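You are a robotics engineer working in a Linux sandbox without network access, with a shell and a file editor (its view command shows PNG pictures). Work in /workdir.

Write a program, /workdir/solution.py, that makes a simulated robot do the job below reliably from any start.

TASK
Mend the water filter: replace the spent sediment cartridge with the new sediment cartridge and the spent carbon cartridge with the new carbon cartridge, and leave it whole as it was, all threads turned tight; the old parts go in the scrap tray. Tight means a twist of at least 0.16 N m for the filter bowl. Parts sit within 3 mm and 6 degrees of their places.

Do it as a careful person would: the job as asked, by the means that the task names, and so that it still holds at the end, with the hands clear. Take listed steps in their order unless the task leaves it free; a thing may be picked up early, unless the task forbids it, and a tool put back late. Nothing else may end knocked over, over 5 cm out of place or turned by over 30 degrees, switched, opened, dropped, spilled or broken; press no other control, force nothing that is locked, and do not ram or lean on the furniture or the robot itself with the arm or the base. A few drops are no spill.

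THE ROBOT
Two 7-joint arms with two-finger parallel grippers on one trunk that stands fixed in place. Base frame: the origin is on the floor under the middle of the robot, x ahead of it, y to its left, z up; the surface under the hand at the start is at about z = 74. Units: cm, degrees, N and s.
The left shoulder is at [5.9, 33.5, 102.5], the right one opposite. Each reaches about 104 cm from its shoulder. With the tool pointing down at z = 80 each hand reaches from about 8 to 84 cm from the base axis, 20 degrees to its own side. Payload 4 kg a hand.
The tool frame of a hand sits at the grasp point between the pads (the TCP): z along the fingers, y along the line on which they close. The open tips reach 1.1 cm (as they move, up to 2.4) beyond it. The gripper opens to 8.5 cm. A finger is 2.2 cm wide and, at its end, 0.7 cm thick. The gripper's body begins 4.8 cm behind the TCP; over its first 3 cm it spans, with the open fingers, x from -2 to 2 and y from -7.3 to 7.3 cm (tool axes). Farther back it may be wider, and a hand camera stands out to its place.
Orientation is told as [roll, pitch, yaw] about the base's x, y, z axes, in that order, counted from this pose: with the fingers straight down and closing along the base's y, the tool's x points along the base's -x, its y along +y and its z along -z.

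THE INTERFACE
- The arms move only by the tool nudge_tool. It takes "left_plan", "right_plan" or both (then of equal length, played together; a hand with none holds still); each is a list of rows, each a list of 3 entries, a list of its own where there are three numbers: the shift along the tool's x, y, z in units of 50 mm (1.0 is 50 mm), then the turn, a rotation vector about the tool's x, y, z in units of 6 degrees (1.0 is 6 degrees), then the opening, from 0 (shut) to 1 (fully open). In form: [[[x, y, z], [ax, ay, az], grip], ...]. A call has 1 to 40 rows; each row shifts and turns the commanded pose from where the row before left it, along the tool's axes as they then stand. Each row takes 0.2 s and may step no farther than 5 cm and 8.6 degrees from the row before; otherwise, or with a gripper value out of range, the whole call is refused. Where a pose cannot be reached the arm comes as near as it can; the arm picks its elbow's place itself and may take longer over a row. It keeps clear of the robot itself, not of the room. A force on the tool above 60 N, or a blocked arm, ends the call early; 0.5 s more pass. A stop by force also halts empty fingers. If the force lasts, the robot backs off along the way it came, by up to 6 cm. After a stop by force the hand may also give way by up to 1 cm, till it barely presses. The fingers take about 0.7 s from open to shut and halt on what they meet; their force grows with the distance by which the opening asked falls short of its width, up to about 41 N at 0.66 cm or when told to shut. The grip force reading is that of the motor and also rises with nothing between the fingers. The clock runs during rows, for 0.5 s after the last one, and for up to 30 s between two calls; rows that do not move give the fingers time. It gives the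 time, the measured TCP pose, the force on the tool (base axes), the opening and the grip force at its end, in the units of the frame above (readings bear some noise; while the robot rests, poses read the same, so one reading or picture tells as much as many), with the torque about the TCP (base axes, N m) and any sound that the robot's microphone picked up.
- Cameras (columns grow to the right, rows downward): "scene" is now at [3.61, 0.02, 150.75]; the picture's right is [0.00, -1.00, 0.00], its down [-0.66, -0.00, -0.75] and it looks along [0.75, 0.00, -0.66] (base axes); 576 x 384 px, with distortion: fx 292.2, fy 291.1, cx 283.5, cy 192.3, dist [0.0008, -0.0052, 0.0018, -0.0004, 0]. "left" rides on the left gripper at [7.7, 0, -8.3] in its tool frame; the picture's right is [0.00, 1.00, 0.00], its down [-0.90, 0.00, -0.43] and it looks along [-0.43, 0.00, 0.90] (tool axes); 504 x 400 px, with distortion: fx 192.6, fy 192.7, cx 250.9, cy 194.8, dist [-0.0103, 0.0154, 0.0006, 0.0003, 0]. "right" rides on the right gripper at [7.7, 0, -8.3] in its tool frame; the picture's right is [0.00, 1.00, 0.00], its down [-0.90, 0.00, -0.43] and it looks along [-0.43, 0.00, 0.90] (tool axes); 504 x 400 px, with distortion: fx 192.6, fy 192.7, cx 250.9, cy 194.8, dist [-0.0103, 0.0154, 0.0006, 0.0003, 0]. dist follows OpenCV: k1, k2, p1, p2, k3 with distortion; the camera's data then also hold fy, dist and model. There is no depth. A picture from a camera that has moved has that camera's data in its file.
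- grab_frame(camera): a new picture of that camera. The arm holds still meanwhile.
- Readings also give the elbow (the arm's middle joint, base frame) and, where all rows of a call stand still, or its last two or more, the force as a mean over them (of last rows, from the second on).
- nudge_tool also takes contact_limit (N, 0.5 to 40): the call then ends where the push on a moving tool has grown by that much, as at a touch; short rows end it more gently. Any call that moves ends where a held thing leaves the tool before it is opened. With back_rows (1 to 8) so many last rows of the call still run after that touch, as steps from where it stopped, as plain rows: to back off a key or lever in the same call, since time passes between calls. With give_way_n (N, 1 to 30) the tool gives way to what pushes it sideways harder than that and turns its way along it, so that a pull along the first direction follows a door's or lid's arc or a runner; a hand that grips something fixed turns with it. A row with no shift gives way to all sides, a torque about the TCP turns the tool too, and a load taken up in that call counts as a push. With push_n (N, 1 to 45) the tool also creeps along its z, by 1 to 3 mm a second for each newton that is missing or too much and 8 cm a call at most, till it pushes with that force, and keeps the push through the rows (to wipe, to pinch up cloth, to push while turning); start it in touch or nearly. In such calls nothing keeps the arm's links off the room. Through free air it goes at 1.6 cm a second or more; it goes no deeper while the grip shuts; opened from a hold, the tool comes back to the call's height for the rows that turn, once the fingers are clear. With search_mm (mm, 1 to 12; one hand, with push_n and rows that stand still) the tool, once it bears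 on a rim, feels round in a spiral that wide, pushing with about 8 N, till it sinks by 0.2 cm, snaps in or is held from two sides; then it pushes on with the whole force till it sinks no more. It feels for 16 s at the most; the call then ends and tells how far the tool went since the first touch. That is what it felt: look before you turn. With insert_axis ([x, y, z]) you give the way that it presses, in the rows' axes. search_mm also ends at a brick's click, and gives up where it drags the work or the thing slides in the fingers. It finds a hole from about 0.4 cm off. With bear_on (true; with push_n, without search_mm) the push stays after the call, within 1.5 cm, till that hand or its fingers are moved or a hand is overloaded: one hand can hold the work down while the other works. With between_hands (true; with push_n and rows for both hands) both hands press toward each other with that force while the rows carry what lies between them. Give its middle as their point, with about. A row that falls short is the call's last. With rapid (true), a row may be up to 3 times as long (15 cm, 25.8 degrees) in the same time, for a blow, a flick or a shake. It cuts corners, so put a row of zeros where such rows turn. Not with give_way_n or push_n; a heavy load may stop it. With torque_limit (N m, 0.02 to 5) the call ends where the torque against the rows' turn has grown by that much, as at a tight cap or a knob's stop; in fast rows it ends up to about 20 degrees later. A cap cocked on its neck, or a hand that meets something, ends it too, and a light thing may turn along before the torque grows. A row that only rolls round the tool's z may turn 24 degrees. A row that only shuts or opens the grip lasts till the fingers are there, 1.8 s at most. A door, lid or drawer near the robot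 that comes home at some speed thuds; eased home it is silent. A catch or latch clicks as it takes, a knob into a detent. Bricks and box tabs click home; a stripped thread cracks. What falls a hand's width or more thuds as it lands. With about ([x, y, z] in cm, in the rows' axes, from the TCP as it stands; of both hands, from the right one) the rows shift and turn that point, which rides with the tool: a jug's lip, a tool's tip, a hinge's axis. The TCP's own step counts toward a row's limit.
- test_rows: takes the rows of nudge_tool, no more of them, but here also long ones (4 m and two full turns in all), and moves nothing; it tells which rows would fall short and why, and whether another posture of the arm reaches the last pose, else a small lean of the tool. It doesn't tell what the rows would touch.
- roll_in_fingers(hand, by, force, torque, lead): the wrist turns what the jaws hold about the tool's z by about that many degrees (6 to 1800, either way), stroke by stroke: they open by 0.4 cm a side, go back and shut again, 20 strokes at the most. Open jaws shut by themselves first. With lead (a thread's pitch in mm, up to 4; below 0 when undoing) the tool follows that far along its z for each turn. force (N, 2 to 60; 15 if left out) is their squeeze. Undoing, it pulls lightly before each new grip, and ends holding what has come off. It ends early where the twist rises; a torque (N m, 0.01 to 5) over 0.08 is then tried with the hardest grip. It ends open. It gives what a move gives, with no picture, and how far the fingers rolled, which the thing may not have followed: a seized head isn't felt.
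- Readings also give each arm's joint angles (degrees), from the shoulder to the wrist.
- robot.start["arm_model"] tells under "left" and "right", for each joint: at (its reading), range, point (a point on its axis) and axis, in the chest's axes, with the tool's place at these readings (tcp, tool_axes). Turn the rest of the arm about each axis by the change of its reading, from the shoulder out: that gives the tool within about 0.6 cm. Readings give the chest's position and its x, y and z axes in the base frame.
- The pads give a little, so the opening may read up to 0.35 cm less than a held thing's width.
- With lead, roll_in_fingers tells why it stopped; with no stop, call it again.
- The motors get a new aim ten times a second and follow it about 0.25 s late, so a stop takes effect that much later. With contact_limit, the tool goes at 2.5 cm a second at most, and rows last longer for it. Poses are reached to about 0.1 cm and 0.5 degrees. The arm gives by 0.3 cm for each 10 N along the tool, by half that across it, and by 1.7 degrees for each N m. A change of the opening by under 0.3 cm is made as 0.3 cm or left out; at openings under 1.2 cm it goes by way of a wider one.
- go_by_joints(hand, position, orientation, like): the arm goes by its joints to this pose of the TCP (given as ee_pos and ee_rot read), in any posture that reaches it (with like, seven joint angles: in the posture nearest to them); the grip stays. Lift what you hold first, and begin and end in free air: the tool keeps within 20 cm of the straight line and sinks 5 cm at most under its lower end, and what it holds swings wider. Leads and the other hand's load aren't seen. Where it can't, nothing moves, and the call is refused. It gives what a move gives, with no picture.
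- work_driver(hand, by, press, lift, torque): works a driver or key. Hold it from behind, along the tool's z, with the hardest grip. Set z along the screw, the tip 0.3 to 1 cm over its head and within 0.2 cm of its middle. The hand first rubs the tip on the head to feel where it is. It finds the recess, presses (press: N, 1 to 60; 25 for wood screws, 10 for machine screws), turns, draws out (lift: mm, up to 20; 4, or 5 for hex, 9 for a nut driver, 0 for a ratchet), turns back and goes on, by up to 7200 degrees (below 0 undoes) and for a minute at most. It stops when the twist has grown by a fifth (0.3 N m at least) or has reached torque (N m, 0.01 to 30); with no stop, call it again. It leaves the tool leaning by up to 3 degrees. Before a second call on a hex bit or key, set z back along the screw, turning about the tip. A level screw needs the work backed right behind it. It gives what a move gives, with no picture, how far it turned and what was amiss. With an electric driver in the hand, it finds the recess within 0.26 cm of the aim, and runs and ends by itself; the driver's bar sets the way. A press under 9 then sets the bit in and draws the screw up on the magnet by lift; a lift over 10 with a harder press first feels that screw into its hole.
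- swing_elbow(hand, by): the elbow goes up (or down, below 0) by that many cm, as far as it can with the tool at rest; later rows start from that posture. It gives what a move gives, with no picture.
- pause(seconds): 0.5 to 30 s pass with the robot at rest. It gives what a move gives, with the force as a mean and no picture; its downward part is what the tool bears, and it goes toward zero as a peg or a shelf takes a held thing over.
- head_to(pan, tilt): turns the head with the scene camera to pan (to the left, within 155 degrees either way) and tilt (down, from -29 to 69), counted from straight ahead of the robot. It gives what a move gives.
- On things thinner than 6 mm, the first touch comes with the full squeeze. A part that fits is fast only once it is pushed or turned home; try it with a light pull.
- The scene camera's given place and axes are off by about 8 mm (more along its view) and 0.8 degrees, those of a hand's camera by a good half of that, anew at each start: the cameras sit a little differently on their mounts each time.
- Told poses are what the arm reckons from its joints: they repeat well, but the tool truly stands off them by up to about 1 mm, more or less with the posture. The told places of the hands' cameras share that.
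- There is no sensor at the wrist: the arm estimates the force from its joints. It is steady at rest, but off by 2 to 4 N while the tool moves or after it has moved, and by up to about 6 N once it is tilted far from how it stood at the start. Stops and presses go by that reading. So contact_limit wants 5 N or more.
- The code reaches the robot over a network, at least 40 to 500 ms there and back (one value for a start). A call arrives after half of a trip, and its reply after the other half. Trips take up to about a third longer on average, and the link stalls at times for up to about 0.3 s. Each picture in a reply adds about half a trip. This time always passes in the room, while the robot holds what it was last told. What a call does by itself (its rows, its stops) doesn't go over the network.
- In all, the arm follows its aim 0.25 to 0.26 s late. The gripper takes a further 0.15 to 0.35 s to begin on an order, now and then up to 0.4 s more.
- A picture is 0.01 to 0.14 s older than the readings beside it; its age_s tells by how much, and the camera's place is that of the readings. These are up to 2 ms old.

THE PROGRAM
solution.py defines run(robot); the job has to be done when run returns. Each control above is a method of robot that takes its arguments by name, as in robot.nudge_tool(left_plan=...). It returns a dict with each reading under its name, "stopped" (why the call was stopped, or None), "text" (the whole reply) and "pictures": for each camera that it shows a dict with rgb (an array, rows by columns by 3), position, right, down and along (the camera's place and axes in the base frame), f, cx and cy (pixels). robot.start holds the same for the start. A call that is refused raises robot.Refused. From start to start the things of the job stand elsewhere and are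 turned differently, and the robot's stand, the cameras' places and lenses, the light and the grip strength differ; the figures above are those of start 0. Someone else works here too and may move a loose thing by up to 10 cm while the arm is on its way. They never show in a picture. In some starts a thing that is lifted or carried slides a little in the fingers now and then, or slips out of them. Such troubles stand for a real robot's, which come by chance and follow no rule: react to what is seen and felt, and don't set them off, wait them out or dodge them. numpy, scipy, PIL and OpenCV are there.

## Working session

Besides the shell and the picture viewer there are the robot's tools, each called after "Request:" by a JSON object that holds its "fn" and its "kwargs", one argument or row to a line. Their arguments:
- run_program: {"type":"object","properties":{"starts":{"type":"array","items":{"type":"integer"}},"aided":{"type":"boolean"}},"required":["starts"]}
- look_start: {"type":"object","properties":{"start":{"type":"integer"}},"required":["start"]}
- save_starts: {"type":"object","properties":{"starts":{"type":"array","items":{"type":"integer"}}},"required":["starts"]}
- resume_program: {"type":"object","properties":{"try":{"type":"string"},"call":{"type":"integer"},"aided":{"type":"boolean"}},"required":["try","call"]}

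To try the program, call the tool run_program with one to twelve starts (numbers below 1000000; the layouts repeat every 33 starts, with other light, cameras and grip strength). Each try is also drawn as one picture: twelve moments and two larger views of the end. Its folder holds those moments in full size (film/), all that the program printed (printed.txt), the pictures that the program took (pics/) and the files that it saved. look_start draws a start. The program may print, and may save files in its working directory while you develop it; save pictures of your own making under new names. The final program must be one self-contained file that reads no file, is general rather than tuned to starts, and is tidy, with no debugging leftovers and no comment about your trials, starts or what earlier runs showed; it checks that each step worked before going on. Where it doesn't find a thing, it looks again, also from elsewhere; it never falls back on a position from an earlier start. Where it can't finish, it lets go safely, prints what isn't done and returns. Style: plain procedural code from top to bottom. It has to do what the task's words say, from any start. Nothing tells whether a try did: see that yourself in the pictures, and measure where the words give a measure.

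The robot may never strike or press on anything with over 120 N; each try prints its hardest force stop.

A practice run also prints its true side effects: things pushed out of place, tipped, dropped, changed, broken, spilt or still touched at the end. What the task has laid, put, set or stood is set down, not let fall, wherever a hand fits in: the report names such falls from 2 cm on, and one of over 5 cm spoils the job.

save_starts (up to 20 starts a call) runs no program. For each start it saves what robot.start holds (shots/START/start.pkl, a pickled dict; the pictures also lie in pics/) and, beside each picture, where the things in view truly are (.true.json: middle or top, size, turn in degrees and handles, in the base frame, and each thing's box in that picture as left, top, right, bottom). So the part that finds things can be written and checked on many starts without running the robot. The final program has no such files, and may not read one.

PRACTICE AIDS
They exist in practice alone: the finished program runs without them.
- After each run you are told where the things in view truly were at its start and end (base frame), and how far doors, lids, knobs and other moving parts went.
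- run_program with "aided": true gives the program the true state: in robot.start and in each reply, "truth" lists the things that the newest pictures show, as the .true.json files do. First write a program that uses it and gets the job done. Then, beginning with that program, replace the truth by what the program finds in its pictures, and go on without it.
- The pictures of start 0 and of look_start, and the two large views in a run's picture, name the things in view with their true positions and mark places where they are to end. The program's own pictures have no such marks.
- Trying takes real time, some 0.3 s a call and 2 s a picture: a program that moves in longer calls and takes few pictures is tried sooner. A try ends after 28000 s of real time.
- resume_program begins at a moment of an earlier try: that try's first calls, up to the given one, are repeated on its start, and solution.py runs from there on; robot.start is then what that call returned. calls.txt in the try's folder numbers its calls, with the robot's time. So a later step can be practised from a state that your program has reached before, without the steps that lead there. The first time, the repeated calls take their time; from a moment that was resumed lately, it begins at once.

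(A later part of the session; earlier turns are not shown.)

```bash
cd /workdir/dev && cat p_2arm.py p_3plan.py
```

```text
# ---------------------------------------------------------------- what is where

def reading(hand, what):
    return state['readings'][f'{hand}_{what}']


def pose(holder):
    """The place and axes of a hand's TCP, or of a thing."""
    if holder in HANDS:
        return np.array(reading(holder, 'ee_pos'), float), Rotation.from_euler('xyz', reading(holder, 'ee_rot'), degrees=True).as_matrix() @ DOWN
    return things[holder]['centre'], things[holder]['axes']


def load_of(hand):
    return next((name for name, thing in things.items() if thing['holder'] == hand), None)


def follow_holders():
    for thing in things.values():
        if thing['holder']:
            place, axes = pose(thing['holder'])
            thing['centre'], thing['axes'] = place + axes @ thing['local'][0], axes @ thing['local'][1]


def believe(name, found, rough=False):
    """Take over a measured pose."""
    thing = things[name]
    thing.update(centre=found['centre'], axes=found['axes'], rough=rough)
    if thing['holder']:
        place, axes = pose(thing['holder'])
        thing['local'] = (found['centre'] - place) @ axes, axes.T @ found['axes']
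    elif name in CARTRIDGES and abs(thing['axes'][2, 2]) < 0.07 and thing['centre'][2] < TABLE + 1.85 and not in_tray(name):
        thing.update(centre=np.r_[thing['centre'][:2], TABLE + 1.53], axes=axes_around(level(heading_of(thing['axes'][:, 2]))))
    follow_holders()


def in_socket(name, height=None):
    """A part as it stands when it has just been put into or onto its socket."""
    place, axes = pose('manifold')
    height = height or (SEATED if name in CARTRIDGES else BOWL_LOOSE)
    return new_thing(solids_of(name), place + axes @ [SOCKETS[kind_of(name)], 0, height], axes)


def mount(name, height=None):
    things[name]['holder'] = 'manifold'
    believe(name, in_socket(name, height))


def mounted(name):
    return things[name]['holder'] == 'manifold'


def in_tray(name):
    place, axes = pose('tray')
    return not things[name]['holder'] and (np.abs((things[name]['centre'] - place) @ axes) < [7.5, 6.0, 5.5]).all()


def kind_of(name):
    return next(kind for kind in SOCKETS if kind in name)


def balls_of(hand, opening=None):
    """The balls of a hand and its load, in the tool frame."""
    balls = gripper_balls(reading(hand, 'grip_width') if opening is None else opening)
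    name = load_of(hand)
    return np.vstack([balls, load_balls(things[name]['solids'], *things[name]['local'])]) if name else balls


def placed(balls, places, axes):
    return places[..., None, :] + balls[:, :3] @ np.swapaxes(axes, -1, -2)


def clearance(balls, places, axes, others):
    """For each tool pose, the least gap between the balls and the things."""
    return (distance_to_things(others, placed(balls, places, axes)) - balls[:, 3]).min(-1)


def lowest(balls, places, axes):
    return (placed(balls, places, axes)[..., 2] - balls[:, 3]).min(-1)


# ---------------------------------------------------------------- moving

def command(control, **arguments):
    robot = state['robot']
    try:
        reply = getattr(robot, control)(**arguments)
    except robot.Refused as refusal:
        raise Mishap(f'{control} was refused: {refusal}')
    if 'left_ee_pos' in reply:
        state['readings'] = reply
        follow_holders()
        for hand in HANDS:
            name = load_of(hand)
            if name and reading(hand, 'grip_width') < 1.5:
                things[name].update(holder=None, rough=True, centre=np.r_[things[name]['centre'][:2], TABLE + 1.5])
                raise Mishap(f'the {name} slipped out of the fingers')
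    return reply


def look(camera):
    picture = command('grab_frame', camera=camera)['pictures'][camera]
    balls = [(gripper_balls(reading(hand, 'grip_width')), hand) for hand in HANDS]
    return develop(picture, camera, np.vstack([np.column_stack([placed(b, *pose(hand)), b[:, 3]]) for b, hand in balls]))


def row(hand, shift=(0, 0, 0), turn=(0, 0, 0)):
    return [[float(v) / 5 for v in shift], [float(v) / 6 for v in turn], arms[hand]['opening'] / FULL_OPENING]


def rows_through(hand, poses, stride=4.5, swing=8.0):
    """Rows from the present pose through these poses."""
    place, axes = pose(hand)
    rows = []
    for next_place, next_axes in poses:
        turn = Rotation.from_matrix(axes.T @ next_axes).as_rotvec()
        count = int(max(np.linalg.norm(next_place - place) / stride, np.degrees(np.linalg.norm(turn)) / swing)) + 1
        rows += [row(hand, (next_place - place) @ axes @ Rotation.from_rotvec(turn * k / count).as_matrix() / count,
                     np.degrees(turn) / count) for k in range(count)]
        place, axes = next_place, next_axes
    return rows


def play(hand, rows, **limits):
    """Play rows; True if one of the limits stopped them."""
    for first in range(0, len(rows), 40):
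        reply = command('nudge_tool', **{f'{hand}_plan': rows[first:first + 40]}, **limits)
        if reply['stopped'] and limits:
            return True
        if reply['stopped'] or 'out of reach' in reply['text']:
            raise Mishap(f"the {hand} arm did not get through: {reply['stopped'] or 'out of reach'}")
    return False


def within_reach(hand, rows):
    return 'fall short' not in command('test_rows', **{f'{hand}_plan': rows})['text']


def set_opening(hand, opening):
    arms[hand]['opening'] = min(float(opening), FULL_OPENING)
    play(hand, [row(hand)] * 2)


def settle_at(hand, place, axes):
    """Go to a nearby pose in free air, and make up for what the first move leaves."""
    for _ in range(3):
        now, now_axes = pose(hand)
        if np.linalg.norm(now - place) < 0.07 and np.abs(now_axes - axes).max() < 0.008:
            return
        play(hand, rows_through(hand, [(place, axes)], 2.0))


def feel_way(hand, place, axes, beyond=0.0, force=6):
    """Go straight to a place, or that far beyond it, unless something is touched twice at the same spot.

    Returns how far short of the place the tool stands.
    """
    way = unit(place - pose(hand)[0] + 1e-9)
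    touched_at = None
    for _ in range(4):
        slow = min(1.2 if beyond else 0.3, (place - pose(hand)[0]) @ way)
        stops = np.linspace(-slow, beyond, int(max(slow + beyond, 0) / 0.16) + 2)
        stopped = play(hand, rows_through(hand, [(place + stop * way, axes) for stop in stops]), contact_limit=force)
        short = (place - pose(hand)[0]) @ way
        if not stopped or short < 0.25 or touched_at is not None and abs(short - touched_at) < 0.35:
            break
        touched_at = short
        play(hand, rows_through(hand, [(pose(hand)[0] - 0.6 * way, axes)]))
    return short


def wrist_offset(hand, places, axes):
    return places - arms[hand]['lengths'][2] * axes[..., 2] - arms[hand]['shoulder']


def posture(hand, places, axes):
    """With the elbow up: the wrist's distance from the shoulder, its bend, its roll about the tool's z,
    and the forearm's swivel."""
    upper, fore, _ = arms[hand]['lengths']
    offset = wrist_offset(hand, places, axes)
    span, out = np.linalg.norm(offset, axis=-1), unit(offset)
    dip = np.arccos(np.clip((span ** 2 + fore ** 2 - upper ** 2) / (2 * span * fore), -1, 1))[..., None]
    below = unit(out * out[..., 2:] - UP)
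    frame = np.stack([below * np.cos(dip) - out * np.sin(dip), np.cross(out, below), out * np.cos(dip) + below * np.sin(dip)], -2)
    tool = frame @ axes
    return span, np.degrees(np.arccos(np.clip(tool[..., 2, 2], -1, 1))), -heading_of(tool[..., 2, :]), heading_of(tool[..., 2])


def wrist_roll(hand):
    return reading(hand, 'joint angles')[6] * arms[hand]['roll_sign']


def rolls_along(hand, places, axes):
    """The wrist's roll to be expected along a path that starts at the present pose."""
    rolls = np.degrees(np.unwrap(np.radians(posture(hand, places, axes)[2])))
    return wrist_roll(hand) + rolls - rolls[0]


def room_to_rise(hand, places, axes, ways):
    """How far the tool can go along these ways before the arm is stretched out."""
    offset = wrist_offset(hand, places, axes)
    ahead = (offset * ways).sum(-1)
    return np.sqrt(np.maximum(ahead ** 2 + MAX_SPAN ** 2 - (offset ** 2).sum(-1), 0)) - ahead


def way_out(axes):
    """The steepest way up that keeps to the plane between the fingers."""
    return unit(UP - axes[..., 1] * axes[..., 2:, 1])


def rise(hand):
    """Take the hand and its load straight up from among the things."""
    place, axes = pose(hand)
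    way = way_out(axes)
    height = min(HEADROOM - lowest(balls_of(hand), place, axes), room_to_rise(hand, place, axes, way))
    if height > 0.7:
        play(hand, rows_through(hand, [(place + 1.5 * way * min(height / 3, 1), axes), (place + height * way, axes)], 2.0))


def lean_and_spin(axes):
    """A tool's orientation as a rotation vector that leans it, and its yaw before that."""
    lean = unit(np.cross(-UP, axes[:, 2]) + 1e-12) * np.arccos(np.clip(-axes[2, 2], -1, 1))
    return lean, heading_of((Rotation.from_rotvec(-lean).as_matrix() @ axes @ DOWN)[:, 0])


def routes(hand, goal, goal_axes):
    """Clear paths to a pose, from the straightest to those that go up and draw back towards the shoulder."""
    start, start_axes = pose(hand)
    (lean, spin), (goal_lean, goal_spin) = lean_and_spin(start_axes), lean_and_spin(goal_axes)
    balls = balls_of(hand, max(reading(hand, 'grip_width'), arms[hand]['opening']))
    for up, back in ((0, 0), (4, 0), (0, 6), (5, 8), (10, 12), (5, 18), (14, 22)):
        for turn in wrapped(goal_spin - spin) + np.array([0, -360, 360]):
            count = int(np.clip(max(np.linalg.norm(goal - start) / 4, abs(turn) / 7, np.linalg.norm(goal_lean - lean) * 9, up + back), 2, 36))
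            share = np.linspace(0, 1, count + 1)[:, None]
            places = start + share * (goal - start)
            bulge = np.minimum(4 * np.minimum(share, 1 - share), 1)
            places = places + bulge * (up * UP + back * unit((arms[hand]['shoulder'] - places) * [1, 1, 0]))
            axes = Rotation.from_rotvec(lean + share * (goal_lean - lean)).as_matrix() @ turn_about(UP, spin + share[:, 0] * turn) @ DOWN
            span, bend, _, _ = posture(hand, places, axes)
            if abs(rolls_along(hand, places, axes)[-1]) > 200 or span.max() > MAX_SPAN + 0.5 or bend.max() > 120:
                continue
            if load_of(hand) and places[:, 0].min() < min(start[0], goal[0], 47) - 1:
                continue
            gaps, floor = clearance(balls, places, axes, all_but(hand)), lowest(balls, places, axes)
            if gaps.min() > min(2.0, gaps[0] - 0.1, gaps[-1] - 0.1) and floor.min() > min(HEADROOM, floor[0], floor[-1]) - 0.5:
                yield list(zip(places[1:], axes[1:]))


def follow_route(hand, place, axes, onward=()):
    """Take the first route that the arm can follow, and the onward poses after it; False if there is none."""
    for path in routes(hand, place, axes):
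        if within_reach(hand, rows_through(hand, path + list(onward), 99, 170)):
            play(hand, rows_through(hand, path) + [row(hand)])
            return True
    return False


def pointing_down(hand, place, roll, lean=0.0):
    """Tool axes over a place with this roll of the wrist, the fingers leaning away from the shoulder."""
    heading = heading_of(place - arms[hand]['shoulder'])
    return turn_about(level(heading - 90), lean) @ turn_about(UP, heading + 180 - roll) @ DOWN


def resting_place(hand):
    """With a load it lies over the table."""
    if load_of(hand):
        return np.array([max(things['manifold']['centre'][0] - 4, 50), 35 * HANDS[hand], 98])
    return arms[hand]['shoulder'] + [30, 11 * HANDS[hand], -2]


def park(hand, roll=None):
    """Take a hand off to its own side, out of the way and out of the scene camera's view."""
    place = resting_place(hand)
    if roll is None and np.linalg.norm(pose(hand)[0] - place) < 3:
        return
    rise(hand)
    axes = pointing_down(hand, place, np.clip(wrist_roll(hand), -120, 120) if roll is None else roll)
    if roll is None and follow_route(hand, place, axes):
        return
    if roll is None and not load_of(hand):
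        follow_route(hand, pose(hand)[0] * [0.8, 1, 0] + 102 * UP, pose(hand)[1])
    command('go_by_joints', hand=hand, position=place.tolist(), like=arms[hand]['easy'] + [0, 60, 0],
            orientation=Rotation.from_matrix(axes @ DOWN).as_euler('xyz', degrees=True).tolist())


def travel(hand, place, axes, onward=()):
    """Bring a hand to a pose above the things, from which it can go on to the onward poses."""
    for other in HANDS.keys() - {hand}:
        park(other)
    if np.linalg.norm(pose(hand)[0] - place) > 3:
        rise(hand)
    if not follow_route(hand, place, axes, onward):
        park(hand)
        park(hand, roll=0)
        if not follow_route(hand, place, axes, onward):
            raise Mishap(f'the {hand} arm finds no way to {place.round()}')


# ---------------------------------------------------------------- keeping track of the things

def view_from_above(hand, target, roll):
    """A picture of a spot on the table, taken with this roll of the wrist."""
    target = np.r_[target[:2], TABLE + 3]
    distance = np.linalg.norm((target - arms[hand]['shoulder'])[:2])
    axes = pointing_down(hand, target, roll, np.degrees(np.arcsin(np.clip((distance - 58) / 48, 0, 0.7))))
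    place = target - 17 * axes[:, 2]
    arms[hand]['opening'] = FULL_OPENING
    balls = gripper_balls(FULL_OPENING)
    place = place + max(HEADROOM + 1 - lowest(balls, place, axes), 0) * UP
    for _ in range(8):
        if clearance(balls, place, axes, [things['leaflet']]) < 3 or posture(hand, place, axes)[0] > MAX_SPAN - 1:
            place = place - 2 * unit((place - arms[hand]['shoulder']) * [1, 1, 0])
    travel(hand, place, axes)
    return look(hand)


def views_from_above(hand, target, rolls):
    return [view_from_above(hand, target, roll) for roll in np.multiply(rolls, np.copysign(1, wrist_roll(hand)))]


def confirm(views, name):
    """Measure a thing again near where it is thought to be; False if it is not seen there."""
    thing = things[name]
    found, sure = measure(views, name, model_of(name), leeway(5, 1, 2, 0.2) if thing['rough'] and name not in FURNITURE else leeway(5, 1))
    if sure < SURE and name in FURNITURE:
        found, sure = search(views, name)
    if sure < SURE:
        return False
    glimpse = found['points_seen'] < (90 if name in FURNITURE else 30)
    if thing['rough'] or not glimpse or np.linalg.norm(found['centre'] - thing['centre']) > 0.5:
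        believe(name, found)
    return True


def confirm_mounted(views, name):
    """Mount a part if the views show it on its socket. A bowl at an odd height has missed the thread."""
    home = in_socket(name)
    fits = [measure(views, name, shifted(home, np.r_[0, 0, 0, rise * UP]), leeway(0, 0.15, 1.5, 0.5))
            for rise in ((0,) if name in CARTRIDGES else (0, -1, 1))]
    found, sure = max(fits, key=lambda entry: entry[1])
    off = found['centre'] - home['centre']
    if sure >= SURE and np.linalg.norm(off[:2]) < 0.5 and found['axes'][2, 2] > 0.99:
        if abs(off[2]) < 0.6:
            mount(name)
        elif name not in CARTRIDGES:
            mount(name, BOWL_LOOSE + off[2])
            things[name]['cocked'] = True
    return mounted(name)


def places_to_look(name):
    """Where a thing is thought to be, where it was, then all over the table."""
    sweep = [np.array([x, y, TABLE], float) for x, y in ((55, 0), (55, -28), (75, -25), (72, 0), (75, 25), (55, 28))]
    return [spot for spot in [things[name]['centre']] + things[name].pop('was', []) if abs(spot[1]) < 60] + sweep


def inspect(name):
    """Find a thing with a hand's camera."""
    for spot in places_to_look(name):
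        views = views_from_above('left' if spot[1] > 0 else 'right', spot, (70, -70))
        if name not in FURNITURE and np.linalg.norm(spot - things['manifold']['centre']) < 20:
            if confirm(views, 'manifold') and confirm_mounted(views, name):
                return
        found, sure = search(views, name)
        if sure >= SURE and np.linalg.norm((found['centre'] - spot)[:2]) > 10:
            views = views_from_above('left' if found['centre'][1] > 0 else 'right', found['centre'], (70, -70))
            found, sure = search(views, name)
        if sure >= SURE:
            believe(name, found)
            return
    raise Mishap(f'the {name} is nowhere to be seen')


def survey():
    """Look over the whole table and note roughly where anything that has moved is now."""
    for hand in HANDS:
        park(hand)
    state['overview'] = view = look('scene')
    for name, thing in things.items():
        if thing['holder']:
            continue
        found, sure = measure([view], name, model_of(name), leeway(3, 1))
        if not thing['rough'] and sure >= SURE and np.linalg.norm(found['centre'] - thing['centre']) < 1.2:
            continue
        found, sure = search([view], name)
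        thing.update(rough=True, was=[thing['centre']])
        if sure > 0.35:
            believe(name, found, rough=True)


def calibrate(hand):
    """Measure the manifold from three sides, and with it how the hand's camera sits on its mount."""
    spots = places_to_look('manifold')
    views = views_from_above(hand, spots[state['setbacks'] // 2 % len(spots)], (130, 15, -100))
    guess, _ = search(views, 'manifold')
    if guess:
        found, sure = measure(views, 'manifold', guess, leeway(10, 2), calibrate=hand, reaches=(12, 8, 6, 4, 3, 2.5, 2.5))
        if sure >= 0.72:
            believe('manifold', found)
            arms[hand]['calibrated'] = True
            return views
    mounts[hand] = np.zeros(6)
    raise Mishap(f'the {hand} camera did not get three like views of the manifold')


def tell_sockets_apart(views):
    """Of the two spent cartridges, the sediment one is the warmer in colour."""
    cool = [np.median([sample(view['cool'], project(view, things[f'spent {kind}']['centre'] + np.outer(np.linspace(0, 4, 9), UP)))
                       for view in views]) for kind in SOCKETS]
    if cool[0] > cool[1]:
        believe('manifold', shifted(things['manifold'], np.r_[np.pi * UP, 0, 0, 0]))


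def get_bearings():
    """Calibrate all three cameras on the manifold."""
    for hand in HANDS:
        if not arms[hand]['calibrated']:
            tell_sockets_apart(calibrate(hand))
    for hand in HANDS:
        park(hand)
    measure([look('scene')], 'manifold', model_of('manifold'), leeway(0.1, 0.05), calibrate='scene', reaches=(12, 8, 6, 4, 3, 2.5))
    survey()
    state['oriented'] = True


# ---------------------------------------------------------------- choosing grips and poses

def grip(name, slant, depth):
    """A part's centre and axes in the tool frame.

    Its axis crosses the fingers at this depth beyond the TCP; with a positive slant its foot points
    towards the camera's side.
    """
    axes = turn_about([0, 1, 0], slant) @ DOWN
    return depth * UP - (1.5 if name in CARTRIDGES else 6.1) * axes[:, 2], axes


def grips(name, where):
    """The ways to hold a part for carrying: (cost, slant, depth, opening).

    For a socket the camera has to see the part's foot and the manifold.
    """
    slants = {0: 0, 20: 0.1, 35: 0.3, 45: 0.7, 55: 2.0}
    if where != 'socket':
        slants.update({70: 2.5, 90: 2.5, -35: 2.5, -45: 2.5, -55: 3})
    depths = {0.6: 0, 1.55: 0.3, 2.1: 2.5} if name in CARTRIDGES else {0.0: 0, 0.8: 0.5}
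    return [(a + b + c, slant, depth, width_of(name) + play) for slant, a in slants.items()
            for depth, b in depths.items() for play, c in ((2.4, 0), (1.3, 1.5))]


def width_of(name):
    return 3.0 if name in CARTRIDGES else 4.25


def goals(name, where):
    """Poses in which a part may be put down: (cost, centre, axes)."""
    thing = things[name]
    if where == 'here':
        ends = (1, -1) if name in CARTRIDGES and not mounted(name) else (1,)
        return [(0, thing['centre'], axes_around(end * thing['axes'][:, 2])) for end in ends]
    if where == 'socket':
        return [(0, in_socket(name)['centre'], np.eye(3))]
    return tray_goals(name) if where == 'tray' else table_goals(name)


def tray_goals(name):
    """A cartridge lies best in one half of the tray, in line with its walls."""
    place, axes = pose('tray')
    rest = [thing for thing in all_but(name) if thing is not things['tray']]
    found = []
    for turn in range(0, 360, 15):
        heading, askew = heading_of(axes[:, 0]) + turn, abs(wrapped(4 * turn)) / 4
        for aside, extra in ((-2.6, 0), (2.6, 0), (-1.6, 1.5), (1.6, 1.5), (0, 3)):
            centre = place + aside * level(heading + 90) + 1.9 * UP
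            line = centre + np.outer(np.linspace(-4.5, 4.5, 7), level(heading))
            to_wall = (np.array([7.7, 6.2]) - np.abs((line - place) @ axes)[:, :2]).min() - 1.3
            to_rest = distance_to_things(rest, line).min() - 1.5
            if to_wall > 0:
                cost = extra + ramp(to_wall, 1, 0) + 5 * ramp(to_rest, 2, -1) + askew / 30
                found.append((cost, centre, axes_around(level(heading))))
    return found


def table_goals(name):
    """Bare spots near a part's socket, yet out of the way of the work there. Bowls had better stand, cartridges lie."""
    spots, room = free_room(state['overview'])
    room = np.minimum(room, distance_to_things(all_but(name), spots + 2 * UP))
    for spot in state['bad spots']:
        room = np.minimum(room, np.linalg.norm(spots - spot, axis=1))
    to_sockets = np.min([np.linalg.norm((spots - in_socket(f'{kind} bowl')['centre'])[:, :2], axis=1) for kind in SOCKETS], axis=0)
    costs = (0.6 * np.maximum(10 - room, 0) + 0.3 * np.maximum(18 - to_sockets, 0) + 9 * (room < 4.5)
             + 0.05 * np.linalg.norm(spots - in_socket(name)['centre'], axis=1) + 0.1 * np.maximum(spots[:, 0] - 60, 0))
    best = np.argsort(costs)[:40]
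    (lying_cost, lying), (standing_cost, standing) = ((0, 1.55), (4, 4.5)) if name in CARTRIDGES else ((6, 2.9), (0, 0))
    return ([(costs[k] + lying_cost, spots[k] + lying * UP, axes_around(level(heading))) for k in best[::4] for heading in (-20, 20, 160, 200)]
            + [(costs[k] + standing_cost, spots[k] + standing * UP, np.eye(3)) for k in best])


def obstacles(name, places):
    """What a hand that handles a part near these places has to keep clear of."""
    return [thing for other, thing in things.items()
            if other != name and np.linalg.norm(thing['centre'] - places, axis=-1).min() < 45
            and not (mounted(other) and kind_of(other) == kind_of(name))
            and not (other in CARTRIDGES and in_tray(other))]


def best_pose(hand, name, local, opening, targets, where):
    """The cheapest tool pose that has a part, held like this, at one of the targets; None if there is none.

    Where the finger tips would land first, a part may be let go a little above the tray or the table.
    """
    if not targets:
        return None
    spins = turn_about(UP, np.arange(0, 360, 7.5))
    extra, centres, target_axes = (np.repeat(column, len(spins), axis=0) for column in zip(*targets))
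    axes = target_axes @ np.tile(spins, (len(targets), 1, 1)) @ local[1].T
    usable = (axes[:, 2, 2] < -0.5) & (np.abs(axes[:, 2, 1]) < 0.45)
    extra, centres, axes = extra[usable], centres[usable], axes[usable]
    places, ways = centres - axes @ local[0], way_out(axes)
    balls = np.vstack([gripper_balls(opening), gripper_balls(width_of(name))])
    early = np.clip(TABLE + 0.55 - lowest(balls, places, axes), 0, 1.2) * (where in ('tray', 'table'))
    places = places + early[:, None] * UP
    floor = lowest(balls, places, axes)
    crossing = -HANDS[hand] * np.array([places, places - arms[hand]['lengths'][2] * axes[..., 2]])[..., 1]
    least_rise = 9.8 if name not in CARTRIDGES and (where == 'socket' or mounted(name)) else 7.0
    wanted = HEADROOM - np.minimum(floor, lowest(load_balls(things[name]['solids'], *local), places, axes))
    rises = np.minimum(wanted, room_to_rise(hand, places, axes, ways))
    low, high = posture(hand, places, axes), posture(hand, places + rises[:, None] * ways, axes)
    span, bend, roll, swivel = np.maximum(np.abs(low), np.abs(high))
    costs = (extra + 3 * early + ramp(crossing.max(0), 5, MAX_CROSSING) + (np.arccos(np.clip(-axes[:, 2, 2], -1, 1)) / 0.8) ** 2 + 6 * np.abs(axes[:, 2, 1]) + 0.15 * (wanted - rises)
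             + 1.5 * ramp(span, 64, MAX_SPAN) + 2 * ramp(low[0], 68, MAX_SPAN) + 2 * ramp(bend, 95, 112)
             + 2 * ramp(np.minimum(low[1], high[1]), 30, 10) + 3 * ramp(roll, 125, 175) + 3 * ramp(swivel, 100, 160)
             + 0.002 * np.abs(high[2] - wrist_roll(hand)) + 0.6 * state['setbacks'] * state['dice'].random(len(axes)))
    costs[(floor < TABLE + 0.05) | (rises < np.minimum(wanted, least_rise)) | (crossing.max(0) > MAX_CROSSING)
          | (low[0] > MAX_SPAN) | (bend > 112) | (roll > 172)] = np.inf
    ranked = np.argsort(costs)[:min(np.isfinite(costs).sum(), 160)]
    for first in range(0, len(ranked), 32):
        batch = ranked[first:first + 32]
        way_down = places[batch] + np.multiply.outer([0, 0.15, 0.35, 0.65, 1], rises[batch, None] * ways[batch])
        gaps = (distance_to_things(obstacles(name, places[batch]), placed(balls, way_down, axes[batch])) - balls[:, 3]).min(0)
        tips, bulk = gaps.min(1), gaps[:, balls[:, 3] > 1.5].min(1)
        totals = np.where((tips > 0.05) & (bulk > 0.5), costs[batch] + ramp(tips, 0.8, 0) + 3 * ramp(bulk, 3, 0.5), np.inf)
        k = batch[totals.argmin()]
        if np.isfinite(totals.min()):
            return dict(cost=totals.min(), hand=hand, local=local, opening=opening, place=places[k], axes=axes[k], rise=rises[k])
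    return None


def plan_carry(name, where):
    """The hand, grip and pose that serve best both for taking a part and for putting it down."""
    here, there = goals(name, 'here'), goals(name, where)
    picks = [(cost, best_pose(hand, name, grip(name, slant, depth), opening, here, 'here'))
             for hand in HANDS for cost, slant, depth, opening in grips(name, where)]
    best, least = None, np.inf
    for cost, pick in sorted(((cost + pick['cost'], pick) for cost, pick in picks if pick), key=lambda pair: pair[0]):
        if cost + min((target[0] for target in there), default=0) > least:
            break
        drop = best_pose(pick['hand'], name, pick['local'], width_of(name) + 1.1, there, where)
        if drop and cost + drop['cost'] < least:
            best, least = pick, cost + drop['cost']
    return best


def plan_turning(name):
    """A grip for turning a bowl on its socket: from straight above if an arm reaches so, else leaning."""
    for slant in (0, -20, -32):
        plans = [best_pose(hand, name, grip(name, slant, 0.0), 6.4, goals(name, 'here'), 'here') for hand in HANDS]
        if any(plans):
            return min(filter(None, plans), key=lambda plan: plan['cost'])
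    raise Mishap(f'the {name} is out of reach')
```

```bash
cd /workdir/dev && cat p_4job.py; cat hook.py; cat lg.sh
```

```text
# ---------------------------------------------------------------- taking and putting down

def aim_at(plan, centre, axis):
    """Adjust a plan's pose so that the part in it has this centre and axis."""
    now = plan['axes'] @ plan['local'][1][:, 2]
    plan['axes'] = Rotation.from_rotvec(np.cross(now, axis * np.sign(now @ axis))).as_matrix() @ plan['axes']
    plan['place'] = centre - plan['axes'] @ plan['local'][0]


def above(plan, height):
    return plan['place'] + height * way_out(plan['axes']), plan['axes']


def reach_for(name, plan):
    """Bring the open fingers round a part, looking at it twice on the way down."""
    hand, thing = plan['hand'], things[name]
    arms[hand]['opening'] = plan['opening']
    travel(hand, *above(plan, plan['rise']), onward=[above(plan, -0.5)])
    for height in (6.0, 0.0):
        before = thing['centre']
        if not confirm([look(hand)], 'manifold' if mounted(name) else name):
            thing['rough'] = not mounted(name)
            raise Mishap(f'the {name} is not where it was')
        if np.linalg.norm(thing['centre'] - before) > 1.5:
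            raise Mishap(f'the {name} has moved')
        aim_at(plan, thing['centre'], thing['axes'][:, 2])
        settle_at(hand, *above(plan, plan['rise'] if height else 6.0))
        short = feel_way(hand, *above(plan, height))
        if short > (0.4 if height or mounted(name) else 1.1):
            raise Mishap(f'something is in the way to the {name}')
    if short > 0.25:
        play(hand, rows_through(hand, [(pose(hand)[0] + 0.35 * UP, plan['axes'])]))


def close_on(hand, name):
    set_opening(hand, 0)
    if abs(reading(hand, 'grip_width') - width_of(name)) > 0.5:
        things[name]['rough'] = not mounted(name)
        raise Mishap(f'the fingers missed the {name}')


def lift(name, hand):
    """Lift the part between the fingers, which have centred it; False if it is held back."""
    place, axes = pose(hand)
    thing = things[name]
    foot_down = np.copysign(1, -thing['axes'][:, 2] @ axes[:, 2])
    along = unit(thing['axes'][:, 2] @ axes * [1, 0, 1]) * (foot_down if name in CARTRIDGES else 1)
    if feel_way(hand, place + 2.2 * way_out(axes), axes) > 0.8:
        settle_at(hand, place, axes)
        return False
    thing.update(holder=hand, local=((thing['centre'] - place) @ axes * [1, 0, 1],
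                                     np.column_stack([np.cross([0, 1, 0], along), [0, 1, 0], along])))
    follow_holders()
    rise(hand)
    return True


def pick(name, where):
    """Take a part so that it can be put there, or failing that, on a handier spot of the table."""
    for things[name]['bound for'] in (where, 'table'):
        plan = plan_carry(name, things[name]['bound for'])
        if plan:
            break
    else:
        raise Mishap(f'no hand can take the {name}')
    reach_for(name, plan)
    close_on(plan['hand'], name)
    if not lift(name, plan['hand']):
        raise Mishap(f'the {name} does not come up')


def measure_in_hand(view, name):
    """See how a part sits in the fingers now, for it may have slid or swung between them.

    A swing shows only where the camera looks well along the part.
    """
    thing = things[name]
    place, axes = pose(thing['holder'])
    y, along = axes[:, 1], thing['axes'][:, 2]
    if name in CARTRIDGES:
        view = dict(view, maps={CARTRIDGES[name]: 0.4 + 0.6 * view['maps'][CARTRIDGES[name]]})
    end_on = abs(along @ unit(thing['centre'] - view['eye'])) > 0.68
    pads = thing['centre'] + along * ((place + axes[:, 2] - thing['centre']) @ along)
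    swing = np.r_[y, np.cross(y, thing['centre'] - pads)]
    slide, across, aside = (np.r_[0, 0, 0, way] for way in (along, np.cross(y, along), y))
    freedom = np.array([(0.03 if end_on else 0.006) * swing, 0.3 * slide, 0.04 * across, 0.05 * aside, np.r_[0.01 * across[3:], 0, 0, 0]])
    best, best_share, _ = fit([view], thing, freedom, reaches=(5, 4, 3, 3))
    if best_share < 0.75:
        swings = (0, -0.12, 0.12, -0.25, 0.25, -0.4, 0.4) if end_on else (0,)
        for step in [a * swing + b * slide for a in swings for b in (0, -0.7, 0.7, -1.4, 1.4, -2.1, 2.1)]:
            found, share, count = fit([view], shifted(thing, step), freedom, reaches=(8, 6, 4, 3, 3))
            if share > max(best_share + 0.15, 0.7) and count > 20:
                best, best_share = found, share
    if best_share >= SURE:
        believe(name, best)
    return best_share


def hover_over_goal(name, where):
    """Bring a held part over its goal, as both are seen from there."""
    thing = things[name]
    hand = thing['holder']
    measure_in_hand(look(hand), name)
    for _ in range(4):
        plan = best_pose(hand, name, thing['local'], width_of(name) + 1.1, goals(name, where), where)
        if not plan:
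            thing['bound for'] = 'table'
            raise Mishap(f'the {name} cannot be brought to the {where} as it is held')
        travel(hand, *above(plan, plan['rise']), onward=[above(plan, -0.5)])
        view = look(hand)
        goal = plan['place'] + plan['axes'] @ plan['local'][0]
        measure_in_hand(view, name)
        moved = np.linalg.norm(thing['local'][0] - plan['local'][0]) + 5 * np.linalg.norm(thing['local'][1] - plan['local'][1])
        if where != 'table':
            base = 'tray' if where == 'tray' else 'manifold'
            place, axes = pose(base)
            if not confirm([view], base):
                raise Mishap(f'the {base} is not where it was')
            moved += np.linalg.norm(pose(base)[0] - place) + 5 * np.linalg.norm(pose(base)[1] - axes)
        if moved < 1.2:
            axis = plan['axes'] @ plan['local'][1][:, 2]
            plan['local'] = thing['local']
            aim_at(plan, in_socket(name)['centre'] if where == 'socket' else goal, axis)
            settle_at(hand, *above(plan, plan['rise']))
            return plan
    raise Mishap(f'the {where} or the {name} keeps moving')


def lower_into_socket(name, plan):
    """Lower a part to just over the socket's neck, look once more, and feel it home."""
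    hand = plan['hand']
    if feel_way(hand, *above(plan, 2.6)) > 0.4:
        raise Mishap(f'the {name} is stopped high over its socket')
    across = plan['axes'][:, 1]
    for ahead, aside in ((0, 0), (0.45, 0), (-0.45, 0), (0, 0.35), (0, -0.35), (0.9, 0), (-0.9, 0)):
        view = look(hand)
        measure_in_hand(view, name)
        if not confirm([view], 'manifold') or np.linalg.norm(in_socket(name)['centre'] - things[name]['centre']) > 5:
            raise Mishap('the manifold is not where it was')
        if np.abs(things[name]['local'][1] - plan['local'][1]).max() > 0.15:
            raise Mishap(f'the {name} has swung in the fingers')
        plan['local'] = things[name]['local']
        aim_at(plan, in_socket(name)['centre'] + ahead * np.cross(across, UP) + aside * across, UP)
        settle_at(hand, *above(plan, 2.6))
        short = feel_way(hand, *above(plan, 0), beyond=0.8, force=13)
        if -0.6 < short < (0.7 if name in CARTRIDGES else 0.4):
            return
        play(hand, rows_through(hand, [above(plan, 2.6)], 1.5))
    things[name]['bound for'] = 'table'
    raise Mishap(f'the {name} does not go home')


def put(name):
    """Put the held part where it is bound for, let go, and see that it stays."""
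    thing = things[name]
    hand, where = thing['holder'], thing['bound for']
    plan = hover_over_goal(name, where)
    if where == 'socket':
        lower_into_socket(name, plan)
    elif feel_way(hand, *above(plan, 0), beyond=1.2) > (1.5 if where == 'tray' else 0.5):
        state['bad spots'].append(thing['centre'])
        raise Mishap(f'something is under the {name}')
    thing.update(holder=None, rough=True)
    set_opening(hand, plan['opening'])
    rise(hand)
    views = [look(hand)]
    if where == 'socket':
        confirm_mounted(views, name)
    else:
        confirm(views, name)


# ---------------------------------------------------------------- the bowls' threads

def twist_rows(hand, degrees, step, pitch=0.0):
    """Rows that turn the tool about the vertical, clockwise from above, sinking by pitch for each turn."""
    axes = pose(hand)[1]
    axis = UP if axes[2, 2] < -0.998 else -axes[2]
    angles = np.linspace(0, degrees, int(abs(degrees) / step) + 2)
    shifts = np.diff(np.outer(angles * pitch / 360, axis).round(2), axis=0)
    turns = np.diff(np.outer(angles, axis).round(1), axis=0)
    return [row(hand, shift, turn) for shift, turn in zip(shifts, turns)]


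def room_to_twist(hand, name, way):
    """How many degrees the tool can turn about the vertical, clockwise (way 1) or back (-1)."""
    place, axes = pose(hand)
    angles = np.arange(0, 312, 4.0)
    places, turned = np.tile(place, (len(angles), 1)), turn_about(UP, -way * angles) @ axes
    span, bend, _, _ = posture(hand, places, turned)
    free = (way * rolls_along(hand, places, turned) < 156) & (span < max(span[0] + 0.2, MAX_SPAN - 1.5)) & (bend < 112)
    free &= clearance(gripper_balls(6.0), places, turned, obstacles(name, places)) > 0.2
    room = angles[max(np.argmin(np.append(free, False)) - 1, 0)]
    while room > 10 and not within_reach(hand, twist_rows(hand, way * room, 20)):
        room *= 0.8
    return room


def twist_borne(hand):
    """Let go of the bowl; returns the clockwise twist that the fingers put on it, free of the reading's offset."""
    gripping = command('pause', seconds=0.5)[f'{hand}_ft_torque'][2]
    set_opening(hand, 5.9)
    return gripping - command('pause', seconds=0.5)[f'{hand}_ft_torque'][2]


def wind_back(hand, name, way):
    """Turn the open hand back and grip the bowl anew; returns the length of the stroke that can follow."""
    upright = pose(hand)[1][2, 2] < -0.998
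    play(hand, twist_rows(hand, -way * room_to_twist(hand, name, -way), 23.5 if upright else 8))
    stroke = room_to_twist(hand, name, way)
    if stroke < 30:
        raise Mishap(f'there is no room to turn the {name}')
    close_on(hand, name)
    return stroke


def note_turn(name, degrees):
    """Note that a bowl has been turned clockwise by so much."""
    bowl = things[name]
    sunk = np.diff(np.clip([bowl['turned'], bowl['turned'] + degrees], -200, THREAD))[0] * PITCH / 360
    bowl['turned'] += degrees
    mount(name, bowl['local'][0][2] - sunk)


def unscrew(name):
    """Undo a bowl and lift it off."""
    bowl = things[name]
    plan = plan_turning(name)
    hand = plan['hand']
    reach_for(name, plan)
    bowl['tight'] = False
    for _ in range(30):
        stroke = min(wind_back(hand, name, -1), max(bowl['turned'] + 110, 20))
        play(hand, twist_rows(hand, -stroke, 8, PITCH))
        note_turn(name, -stroke)
        if bowl['turned'] < -100:
            if lift(name, hand):
                bowl.update({'turned': 0.0, 'cocked': False, 'bound for': 'table'})
                return
            note_turn(name, 300)
        if twist_borne(hand) < -0.25:
            note_turn(name, stroke)
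    raise Mishap(f'the {name} does not come off')


def turn_until_resisted(hand, name, stroke):
    """Turn a gripped bowl clockwise, slowly near its seat; returns the degrees gone and whether it resists.

    A stop by torque leaves no twist standing, so single degrees follow it.
    """
    ahead = THREAD - 50 - things[name]['turned']
    degrees, step, limit = (min(stroke - 5, ahead), 8, 0.55) if ahead > 5 else (min(stroke - 5, 39), 1, 0.35)
    before, unloaded = pose(hand)[1], reading(hand, 'ft_torque')[2]
    stopped = play(hand, twist_rows(hand, degrees, step, PITCH), torque_limit=limit)
    if stopped:
        degrees += wrapped(-heading_of((pose(hand)[1] @ before.T)[:, 0]) - degrees + 150) - 150
    if stopped or reading(hand, 'ft_torque')[2] - unloaded > 0.2:
        for _ in range(5):
            if reading(hand, 'ft_torque')[2] - unloaded > TIGHT + 0.2:
                break
            play(hand, twist_rows(hand, 0.8, 1))
            degrees += 0.8
    return degrees, reading(hand, 'ft_torque')[2] - unloaded > 0.2


def tighten(name):
    """Screw a bowl down until the fingers bear the twist that is asked, and see that it is right down."""
    bowl = things[name]
    plan = plan_turning(name)
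    hand = plan['hand']
    reach_for(name, plan)
    stroke, twist = 0, 0
    for _ in range(60):
        if stroke < 15:
            stroke = wind_back(hand, name, 1)
        elif arms[hand]['opening']:
            close_on(hand, name)
        degrees, resists = turn_until_resisted(hand, name, stroke)
        note_turn(name, degrees)
        stroke -= degrees
        if resists or stroke < 15:
            twist = twist_borne(hand)
        if twist >= TIGHT or bowl['turned'] > THREAD + 300:
            break
    if twist < TIGHT:
        bowl['cocked'] = True
        raise Mishap(f'the {name} turns without getting tight')
    rise(hand)
    views = [look(hand)]
    confirm(views, 'manifold')
    home = in_socket(name, BOWL_HOME)
    found, sure = measure(views, name, home, leeway(0, 0.05, 0, 0.7))
    if bowl['turned'] < THREAD - 150 and (sure < SURE or found['centre'][2] - home['centre'][2] > 0.25):
        bowl['cocked'] = True
        raise Mishap(f'the {name} went tight before it was down')
    bowl.update(tight=True, turned=THREAD)
    mount(name, BOWL_HOME)


# ---------------------------------------------------------------- the job

def next_step():
    """What is to be done next, by what is known of the things: (words, function, arguments), or None."""
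    if not state['oriented']:
        return 'find the filter', get_bearings, ()
    for name in filter(None, map(load_of, HANDS)):
        return f"put the {name} down ({things[name]['bound for']})", put, (name,)
    for name, thing in things.items():
        if thing['rough'] and name != 'leaflet':
            return f'look at the {name}', inspect, (name,)
    for kind in SOCKETS:
        bowl, spent, new = f'{kind} bowl', f'spent {kind}', f'new {kind}'
        if mounted(bowl) and (not mounted(new) or things[bowl]['cocked']):
            return f'unscrew the {bowl}', unscrew, (bowl,)
        if not in_tray(spent):
            return f'take the {spent} cartridge', pick, (spent, 'tray')
        if not mounted(new):
            return f'take the {new} cartridge', pick, (new, 'socket')
        if not mounted(bowl):
            return f'take the {bowl}', pick, (bowl, 'socket')
        if not things[bowl]['tight']:
            return f'tighten the {bowl}', tighten, (bowl,)
    if not state['checked']:
        return 'look the work over', check_work, ()
    return None


def check_work():
    survey()
    state['checked'] = True


def recover():
    """Free the hands from what they do not carry, and look at the table anew."""
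    for hand in HANDS:
        if not load_of(hand) and arms[hand]['opening'] < 1:
            set_opening(hand, max(reading(hand, 'grip_width') + 1.6, 4.0))
    survey()


def let_go_safely():
    """Set down whatever is still held, and take the hands away."""
    for hand in HANDS:
        name = load_of(hand)
        try:
            if name:
                things[name]['bound for'] = 'table'
                put(name)
        except Mishap:
            park(hand)
            place, axes = pose(hand)
            feel_way(hand, place - (place[2] - TABLE) * UP, axes)
            things[name]['holder'] = None
            set_opening(hand, FULL_OPENING)
        park(hand)


def report():
    for kind in SOCKETS:
        for done, words in ((in_tray(f'spent {kind}'), f'the spent {kind} cartridge is not in the scrap tray'),
                            (mounted(f'new {kind}'), f'the new {kind} cartridge is not in its socket'),
                            (things[f'{kind} bowl']['tight'], f'the {kind} bowl is not screwed on tight')):
            if not done:
                print('Not done:', words)


def set_up(robot):
    """Read the arms' sizes, and list the things as yet far off the table."""
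    state.update({'robot': robot, 'readings': robot.start, 'oriented': False, 'checked': False, 'setbacks': 0,
                  'bad spots': [], 'dice': np.random.default_rng(0)})
    for hand in HANDS:
        model = robot.start['arm_model'][hand]
        joints = np.array([model['point'][1], model['point'][3], model['point'][5], model['tcp']])
        arms[hand] = dict(shoulder=joints[0] @ np.array(robot.start['chest axes']) + robot.start['chest position'],
                          lengths=np.linalg.norm(np.diff(joints, axis=0), axis=1), easy=list(model['at'][:4]),
                          roll_sign=np.sign(np.dot(model['axis'][6], model['tool_axes'][2])), opening=FULL_OPENING, calibrated=False)
    for name in [*FURNITURE, *CARTRIDGES, 'sediment bowl', 'carbon bowl']:
        things[name] = new_thing(solids_of(name), [0, 500, TABLE], turn_about(UP, -90))
    things['leaflet'].update(centre=np.array([0, 500, TABLE + 13.2]), axes=turn_about(UP, -90) @ turn_about([1, 0, 0], 60))
    for kind in SOCKETS:
        mount(f'spent {kind}')
        mount(f'{kind} bowl', BOWL_HOME)
        things[f'{kind} bowl'].update(turned=THREAD, tight=True, cocked=False)


def run(robot):
    set_up(robot)
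    command('head_to', pan=0, tilt=53)
    unsettled = True
    for _ in range(90):
        try:
            if unsettled:
                recover()
                unsettled = False
            step = next_step()
            if not step:
                break
            words, action, arguments = step
            print(f"{state['readings']['time_s']:.0f} s: {words}")
            action(*arguments)
            if action in (put, tighten):
                state['setbacks'] = 0
        except Mishap as mishap:
            print('   ', mishap)
            unsettled = True
            state['setbacks'] += 1
            if state['setbacks'] > 7:
                break
    try:
        let_go_safely()
    except Mishap as mishap:
        print('   ', mishap)
    report()


# ---- dev hook
import pickle, time, builtins, traceback
np.set_printoptions(precision=2, suppress=True, linewidth=170)
LOG = open('log.txt', 'w'); DEV = dict(n=0, calls=0, truth=[], views=[])
def log(*a):
    builtins.print(f"[{DEV['calls']}|{state['readings']['time_s']:.0f}]", *a, file=LOG); LOG.flush()
def print(*a):
    log('##', *a)
    if not str(a[0])[0].isdigit(): builtins.print(*a)
def truth_of(name, c):
    key = {'manifold': 'filter manifold', 'tray': 'scrap'}.get(name, 'filter bowl' if 'bowl' in name else name + ' cartridge')
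    l = [t for t in DEV['truth'] if t['name'] == key]
    return min(l, key=lambda t: np.linalg.norm(np.array(t.get('centre', t.get('top'))) - c)) if l else None
def off(name, th):
    c = th['centre'] + (4.88 * th['axes'][:, 2] if 'bowl' in name else 3.1 * UP if name == 'manifold' else 0.4 * UP if name == 'tray' else 0)
    t = truth_of(name, c)
    return f"err {c - t.get('centre', t.get('top'))} tilt {np.degrees(np.arccos(min(1, abs(th['axes'][2, 2])))):.0f}/{t.get('tilt')}" if t else ''
_command = command
def command(control, **k):
    DEV['calls'] += 1
    r = _command(control, **k)
    if 'pictures' in r and r['pictures'] and r.get('truth'): DEV['truth'] = r['truth']
    if control == 'grab_frame': DEV['pic'] = r['pictures'][k['camera']]
    if control == 'test_rows' and 'fall short' in r['text']: log('   test:', r['text'][:130])
    if control == 'go_by_joints': log('   JOINTS', k['hand'])
    snd = [l for l in r['text'].split('\n') if 'sound' in l.lower() or 'heard' in l]
    if snd: log('   SOUND', snd)
    if control == 'nudge_tool' and (r['stopped'] or 'torque_limit' in k):
        h = 'left' if 'left_plan' in k else 'right'; log('   stop:', (r['stopped'] or '')[:40], r[h + '_ee_pos'], 'F', r[h + '_force'], 'Tz', r[h + '_ft_torque'][2], 'w', r[h + '_grip_width'], len(k[h + '_plan']))
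    return r
_look = look
def look(cam):
    v = _look(cam); DEV['n'] += 1; v['n'] = DEV['n']
    cv2.imwrite(f"v{v['n']:03d}.jpg", DEV['pic']['rgb'][..., ::-1], [1, 97])
    pickle.dump(dict(pic={k: x for k, x in DEV['pic'].items() if k != 'rgb'}, cam=cam, truth=DEV['truth'], things=things, mounts=mounts, tint=wood_tint, arms=arms,
                     readings={k: x for k, x in state['readings'].items() if k not in ('pictures', 'arm_model')}), open(f"v{v['n']:03d}.pkl", 'wb'))
    return v
_measure = measure
def measure(views, name, guess, freedom, **o):
    f, s = _measure(views, name, guess, freedom, **o)
    if not DEV.get('quiet') and abs(guess['centre'][1]) < 100: log(f"   v{views[-1]['n']} {views[0]['camera'][0]} {name} {s:.2f} n{f['points_seen']} d{f['centre'] - guess['centre']}", off(name, f))
    return f, s
_search = search
def search(views, name):
    DEV['quiet'] = True; f, s = _search(views, name); DEV['quiet'] = False
    log(f"   v{views[-1]['n']} {views[0]['camera'][0]} SEARCH {name} {s:.2f}", f and f['centre'], f and off(name, f)); return f, s
def dplan(p):
    return f"{p['hand']} c{p['cost']:.1f} slant{np.degrees(np.arctan2(-p['local'][1][0,2],-p['local'][1][2,2])):.0f} lean{np.degrees(np.arccos(min(1,-p['axes'][2,2]))):.0f} y{np.degrees(p['axes'][2,1]):.0f} o{p['opening']:.1f} r{p['rise']:.0f} {p['place']} post{np.array(posture(p['hand'],p['place'],p['axes'])).round()}"
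_reach_for = reach_for
def reach_for(name, plan):
    log('   plan', dplan(plan)); _reach_for(name, plan); log('   at', pose(plan['hand'])[0] - plan['place'], reading(plan['hand'], 'joint angles'))
_hover = hover_over_goal
def hover_over_goal(name, where):
    p = _hover(name, where); log('   drop', dplan(p), reading(p['hand'], 'joint angles')[4:]); return p
_feel = feel_way
def feel_way(hand, place, axes, beyond=0.0, force=6):
    s = _feel(hand, place, axes, beyond, force)
    if beyond or abs(s) > 0.2: log(f'   feel short {s:.2f}')
    return s
_borne = twist_borne
def twist_borne(hand):
    t = _borne(hand); log(f'   borne {t:.2f}', [round(x['turned']) for x in things.values() if 'turned' in x]); return t
_run = run
def run(robot):
    t0 = time.process_time()
    try: _run(robot)
    except Exception: log(traceback.format_exc()); builtins.print(traceback.format_exc()[-600:])
    builtins.print('end', state['readings']['time_s'], 'cpu', round(time.process_time() - t0))
def true_local(name, truth, slant0):
    th = things[name]; p, R = pose(th['holder']); DEV['truth'] = truth; t = truth_of(name, th['centre'] + (4.88 * th['axes'][:, 2] if 'bowl' in name else 0))
    if not t: return None
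    S = np.arange(slant0 - 40, slant0 + 40, 0.25); A = turn_about([0, 1, 0], S) @ DOWN; tl = np.degrees(np.arccos(np.clip((A[:, :, 2] @ R.T)[:, 2], -1, 1)))
    k = (np.minimum(abs(tl - t['tilt']), abs(180 - tl - t['tilt'])) + 0.05 * abs(S - slant0)).argmin()
    return (t['centre'] - p) @ R - (4.88 * A[k][:, 2] if 'bowl' in name else 0), A[k], S[k]
def slant_of(a): return np.degrees(np.arctan2(-a[0, 2], -a[2, 2]))
_lift = lift
def lift(name, hand):
    ok = _lift(name, hand)
    if ok: DEV['slant0'] = slant_of(things[name]['local'][1])
    return ok
_mih = measure_in_hand
def measure_in_hand(view, name):
    th = things[name]; before = th['local']; ok = _mih(view, name); t = true_local(name, DEV['truth'], DEV.get('slant0', slant_of(before[1])))
    log(f"   v{view['n']} HAND {ok:.2f} was {before[0]} {slant_of(before[1]):.0f} now {th['local'][0]} {slant_of(th['local'][1]):.0f}", f"true {t[0]} {t[2]:.0f}" if t else ''); return ok
_cmd2 = command
def command(control, **k):
    if state['readings']['time_s'] > 2600 or DEV['calls'] > 1700: raise SystemError('too long')
    return _cmd2(control, **k)
def load_state(robot, run, n):
    d = pickle.load(open(f'/workdir/runs/{run}/v{n:03d}.pkl', 'rb'))
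    state.update({'robot': robot, 'readings': robot.start, 'oriented': True, 'checked': False, 'setbacks': 0, 'bad spots': [], 'dice': np.random.default_rng(0)})
    for a, k in ((things, 'things'), (mounts, 'mounts'), (arms, 'arms'), (wood_tint, 'tint')): a.clear(); a.update(d[k])
    for nm, t in things.items(): t['solids'] = solids_of(nm)
def true_socket(name):
    t = truth_of('manifold', np.zeros(3)); return np.r_[t['centre'][:2], TABLE + (SEATED if name in CARTRIDGES else BOWL_LOOSE)] + SOCKETS[kind_of(name)] * level(t['yaw'])
# lg.sh run [from [to]]  : compact log
f=/workdir/runs/$1/log.txt
sed 's/  */ /g; s/\[ /[/g; s/ \]/]/g; s/\b0\.\([0-9]\)/.\1/g' $f | sed -n "${2:-1},${3:-9999}p" | cut -c1-160
```

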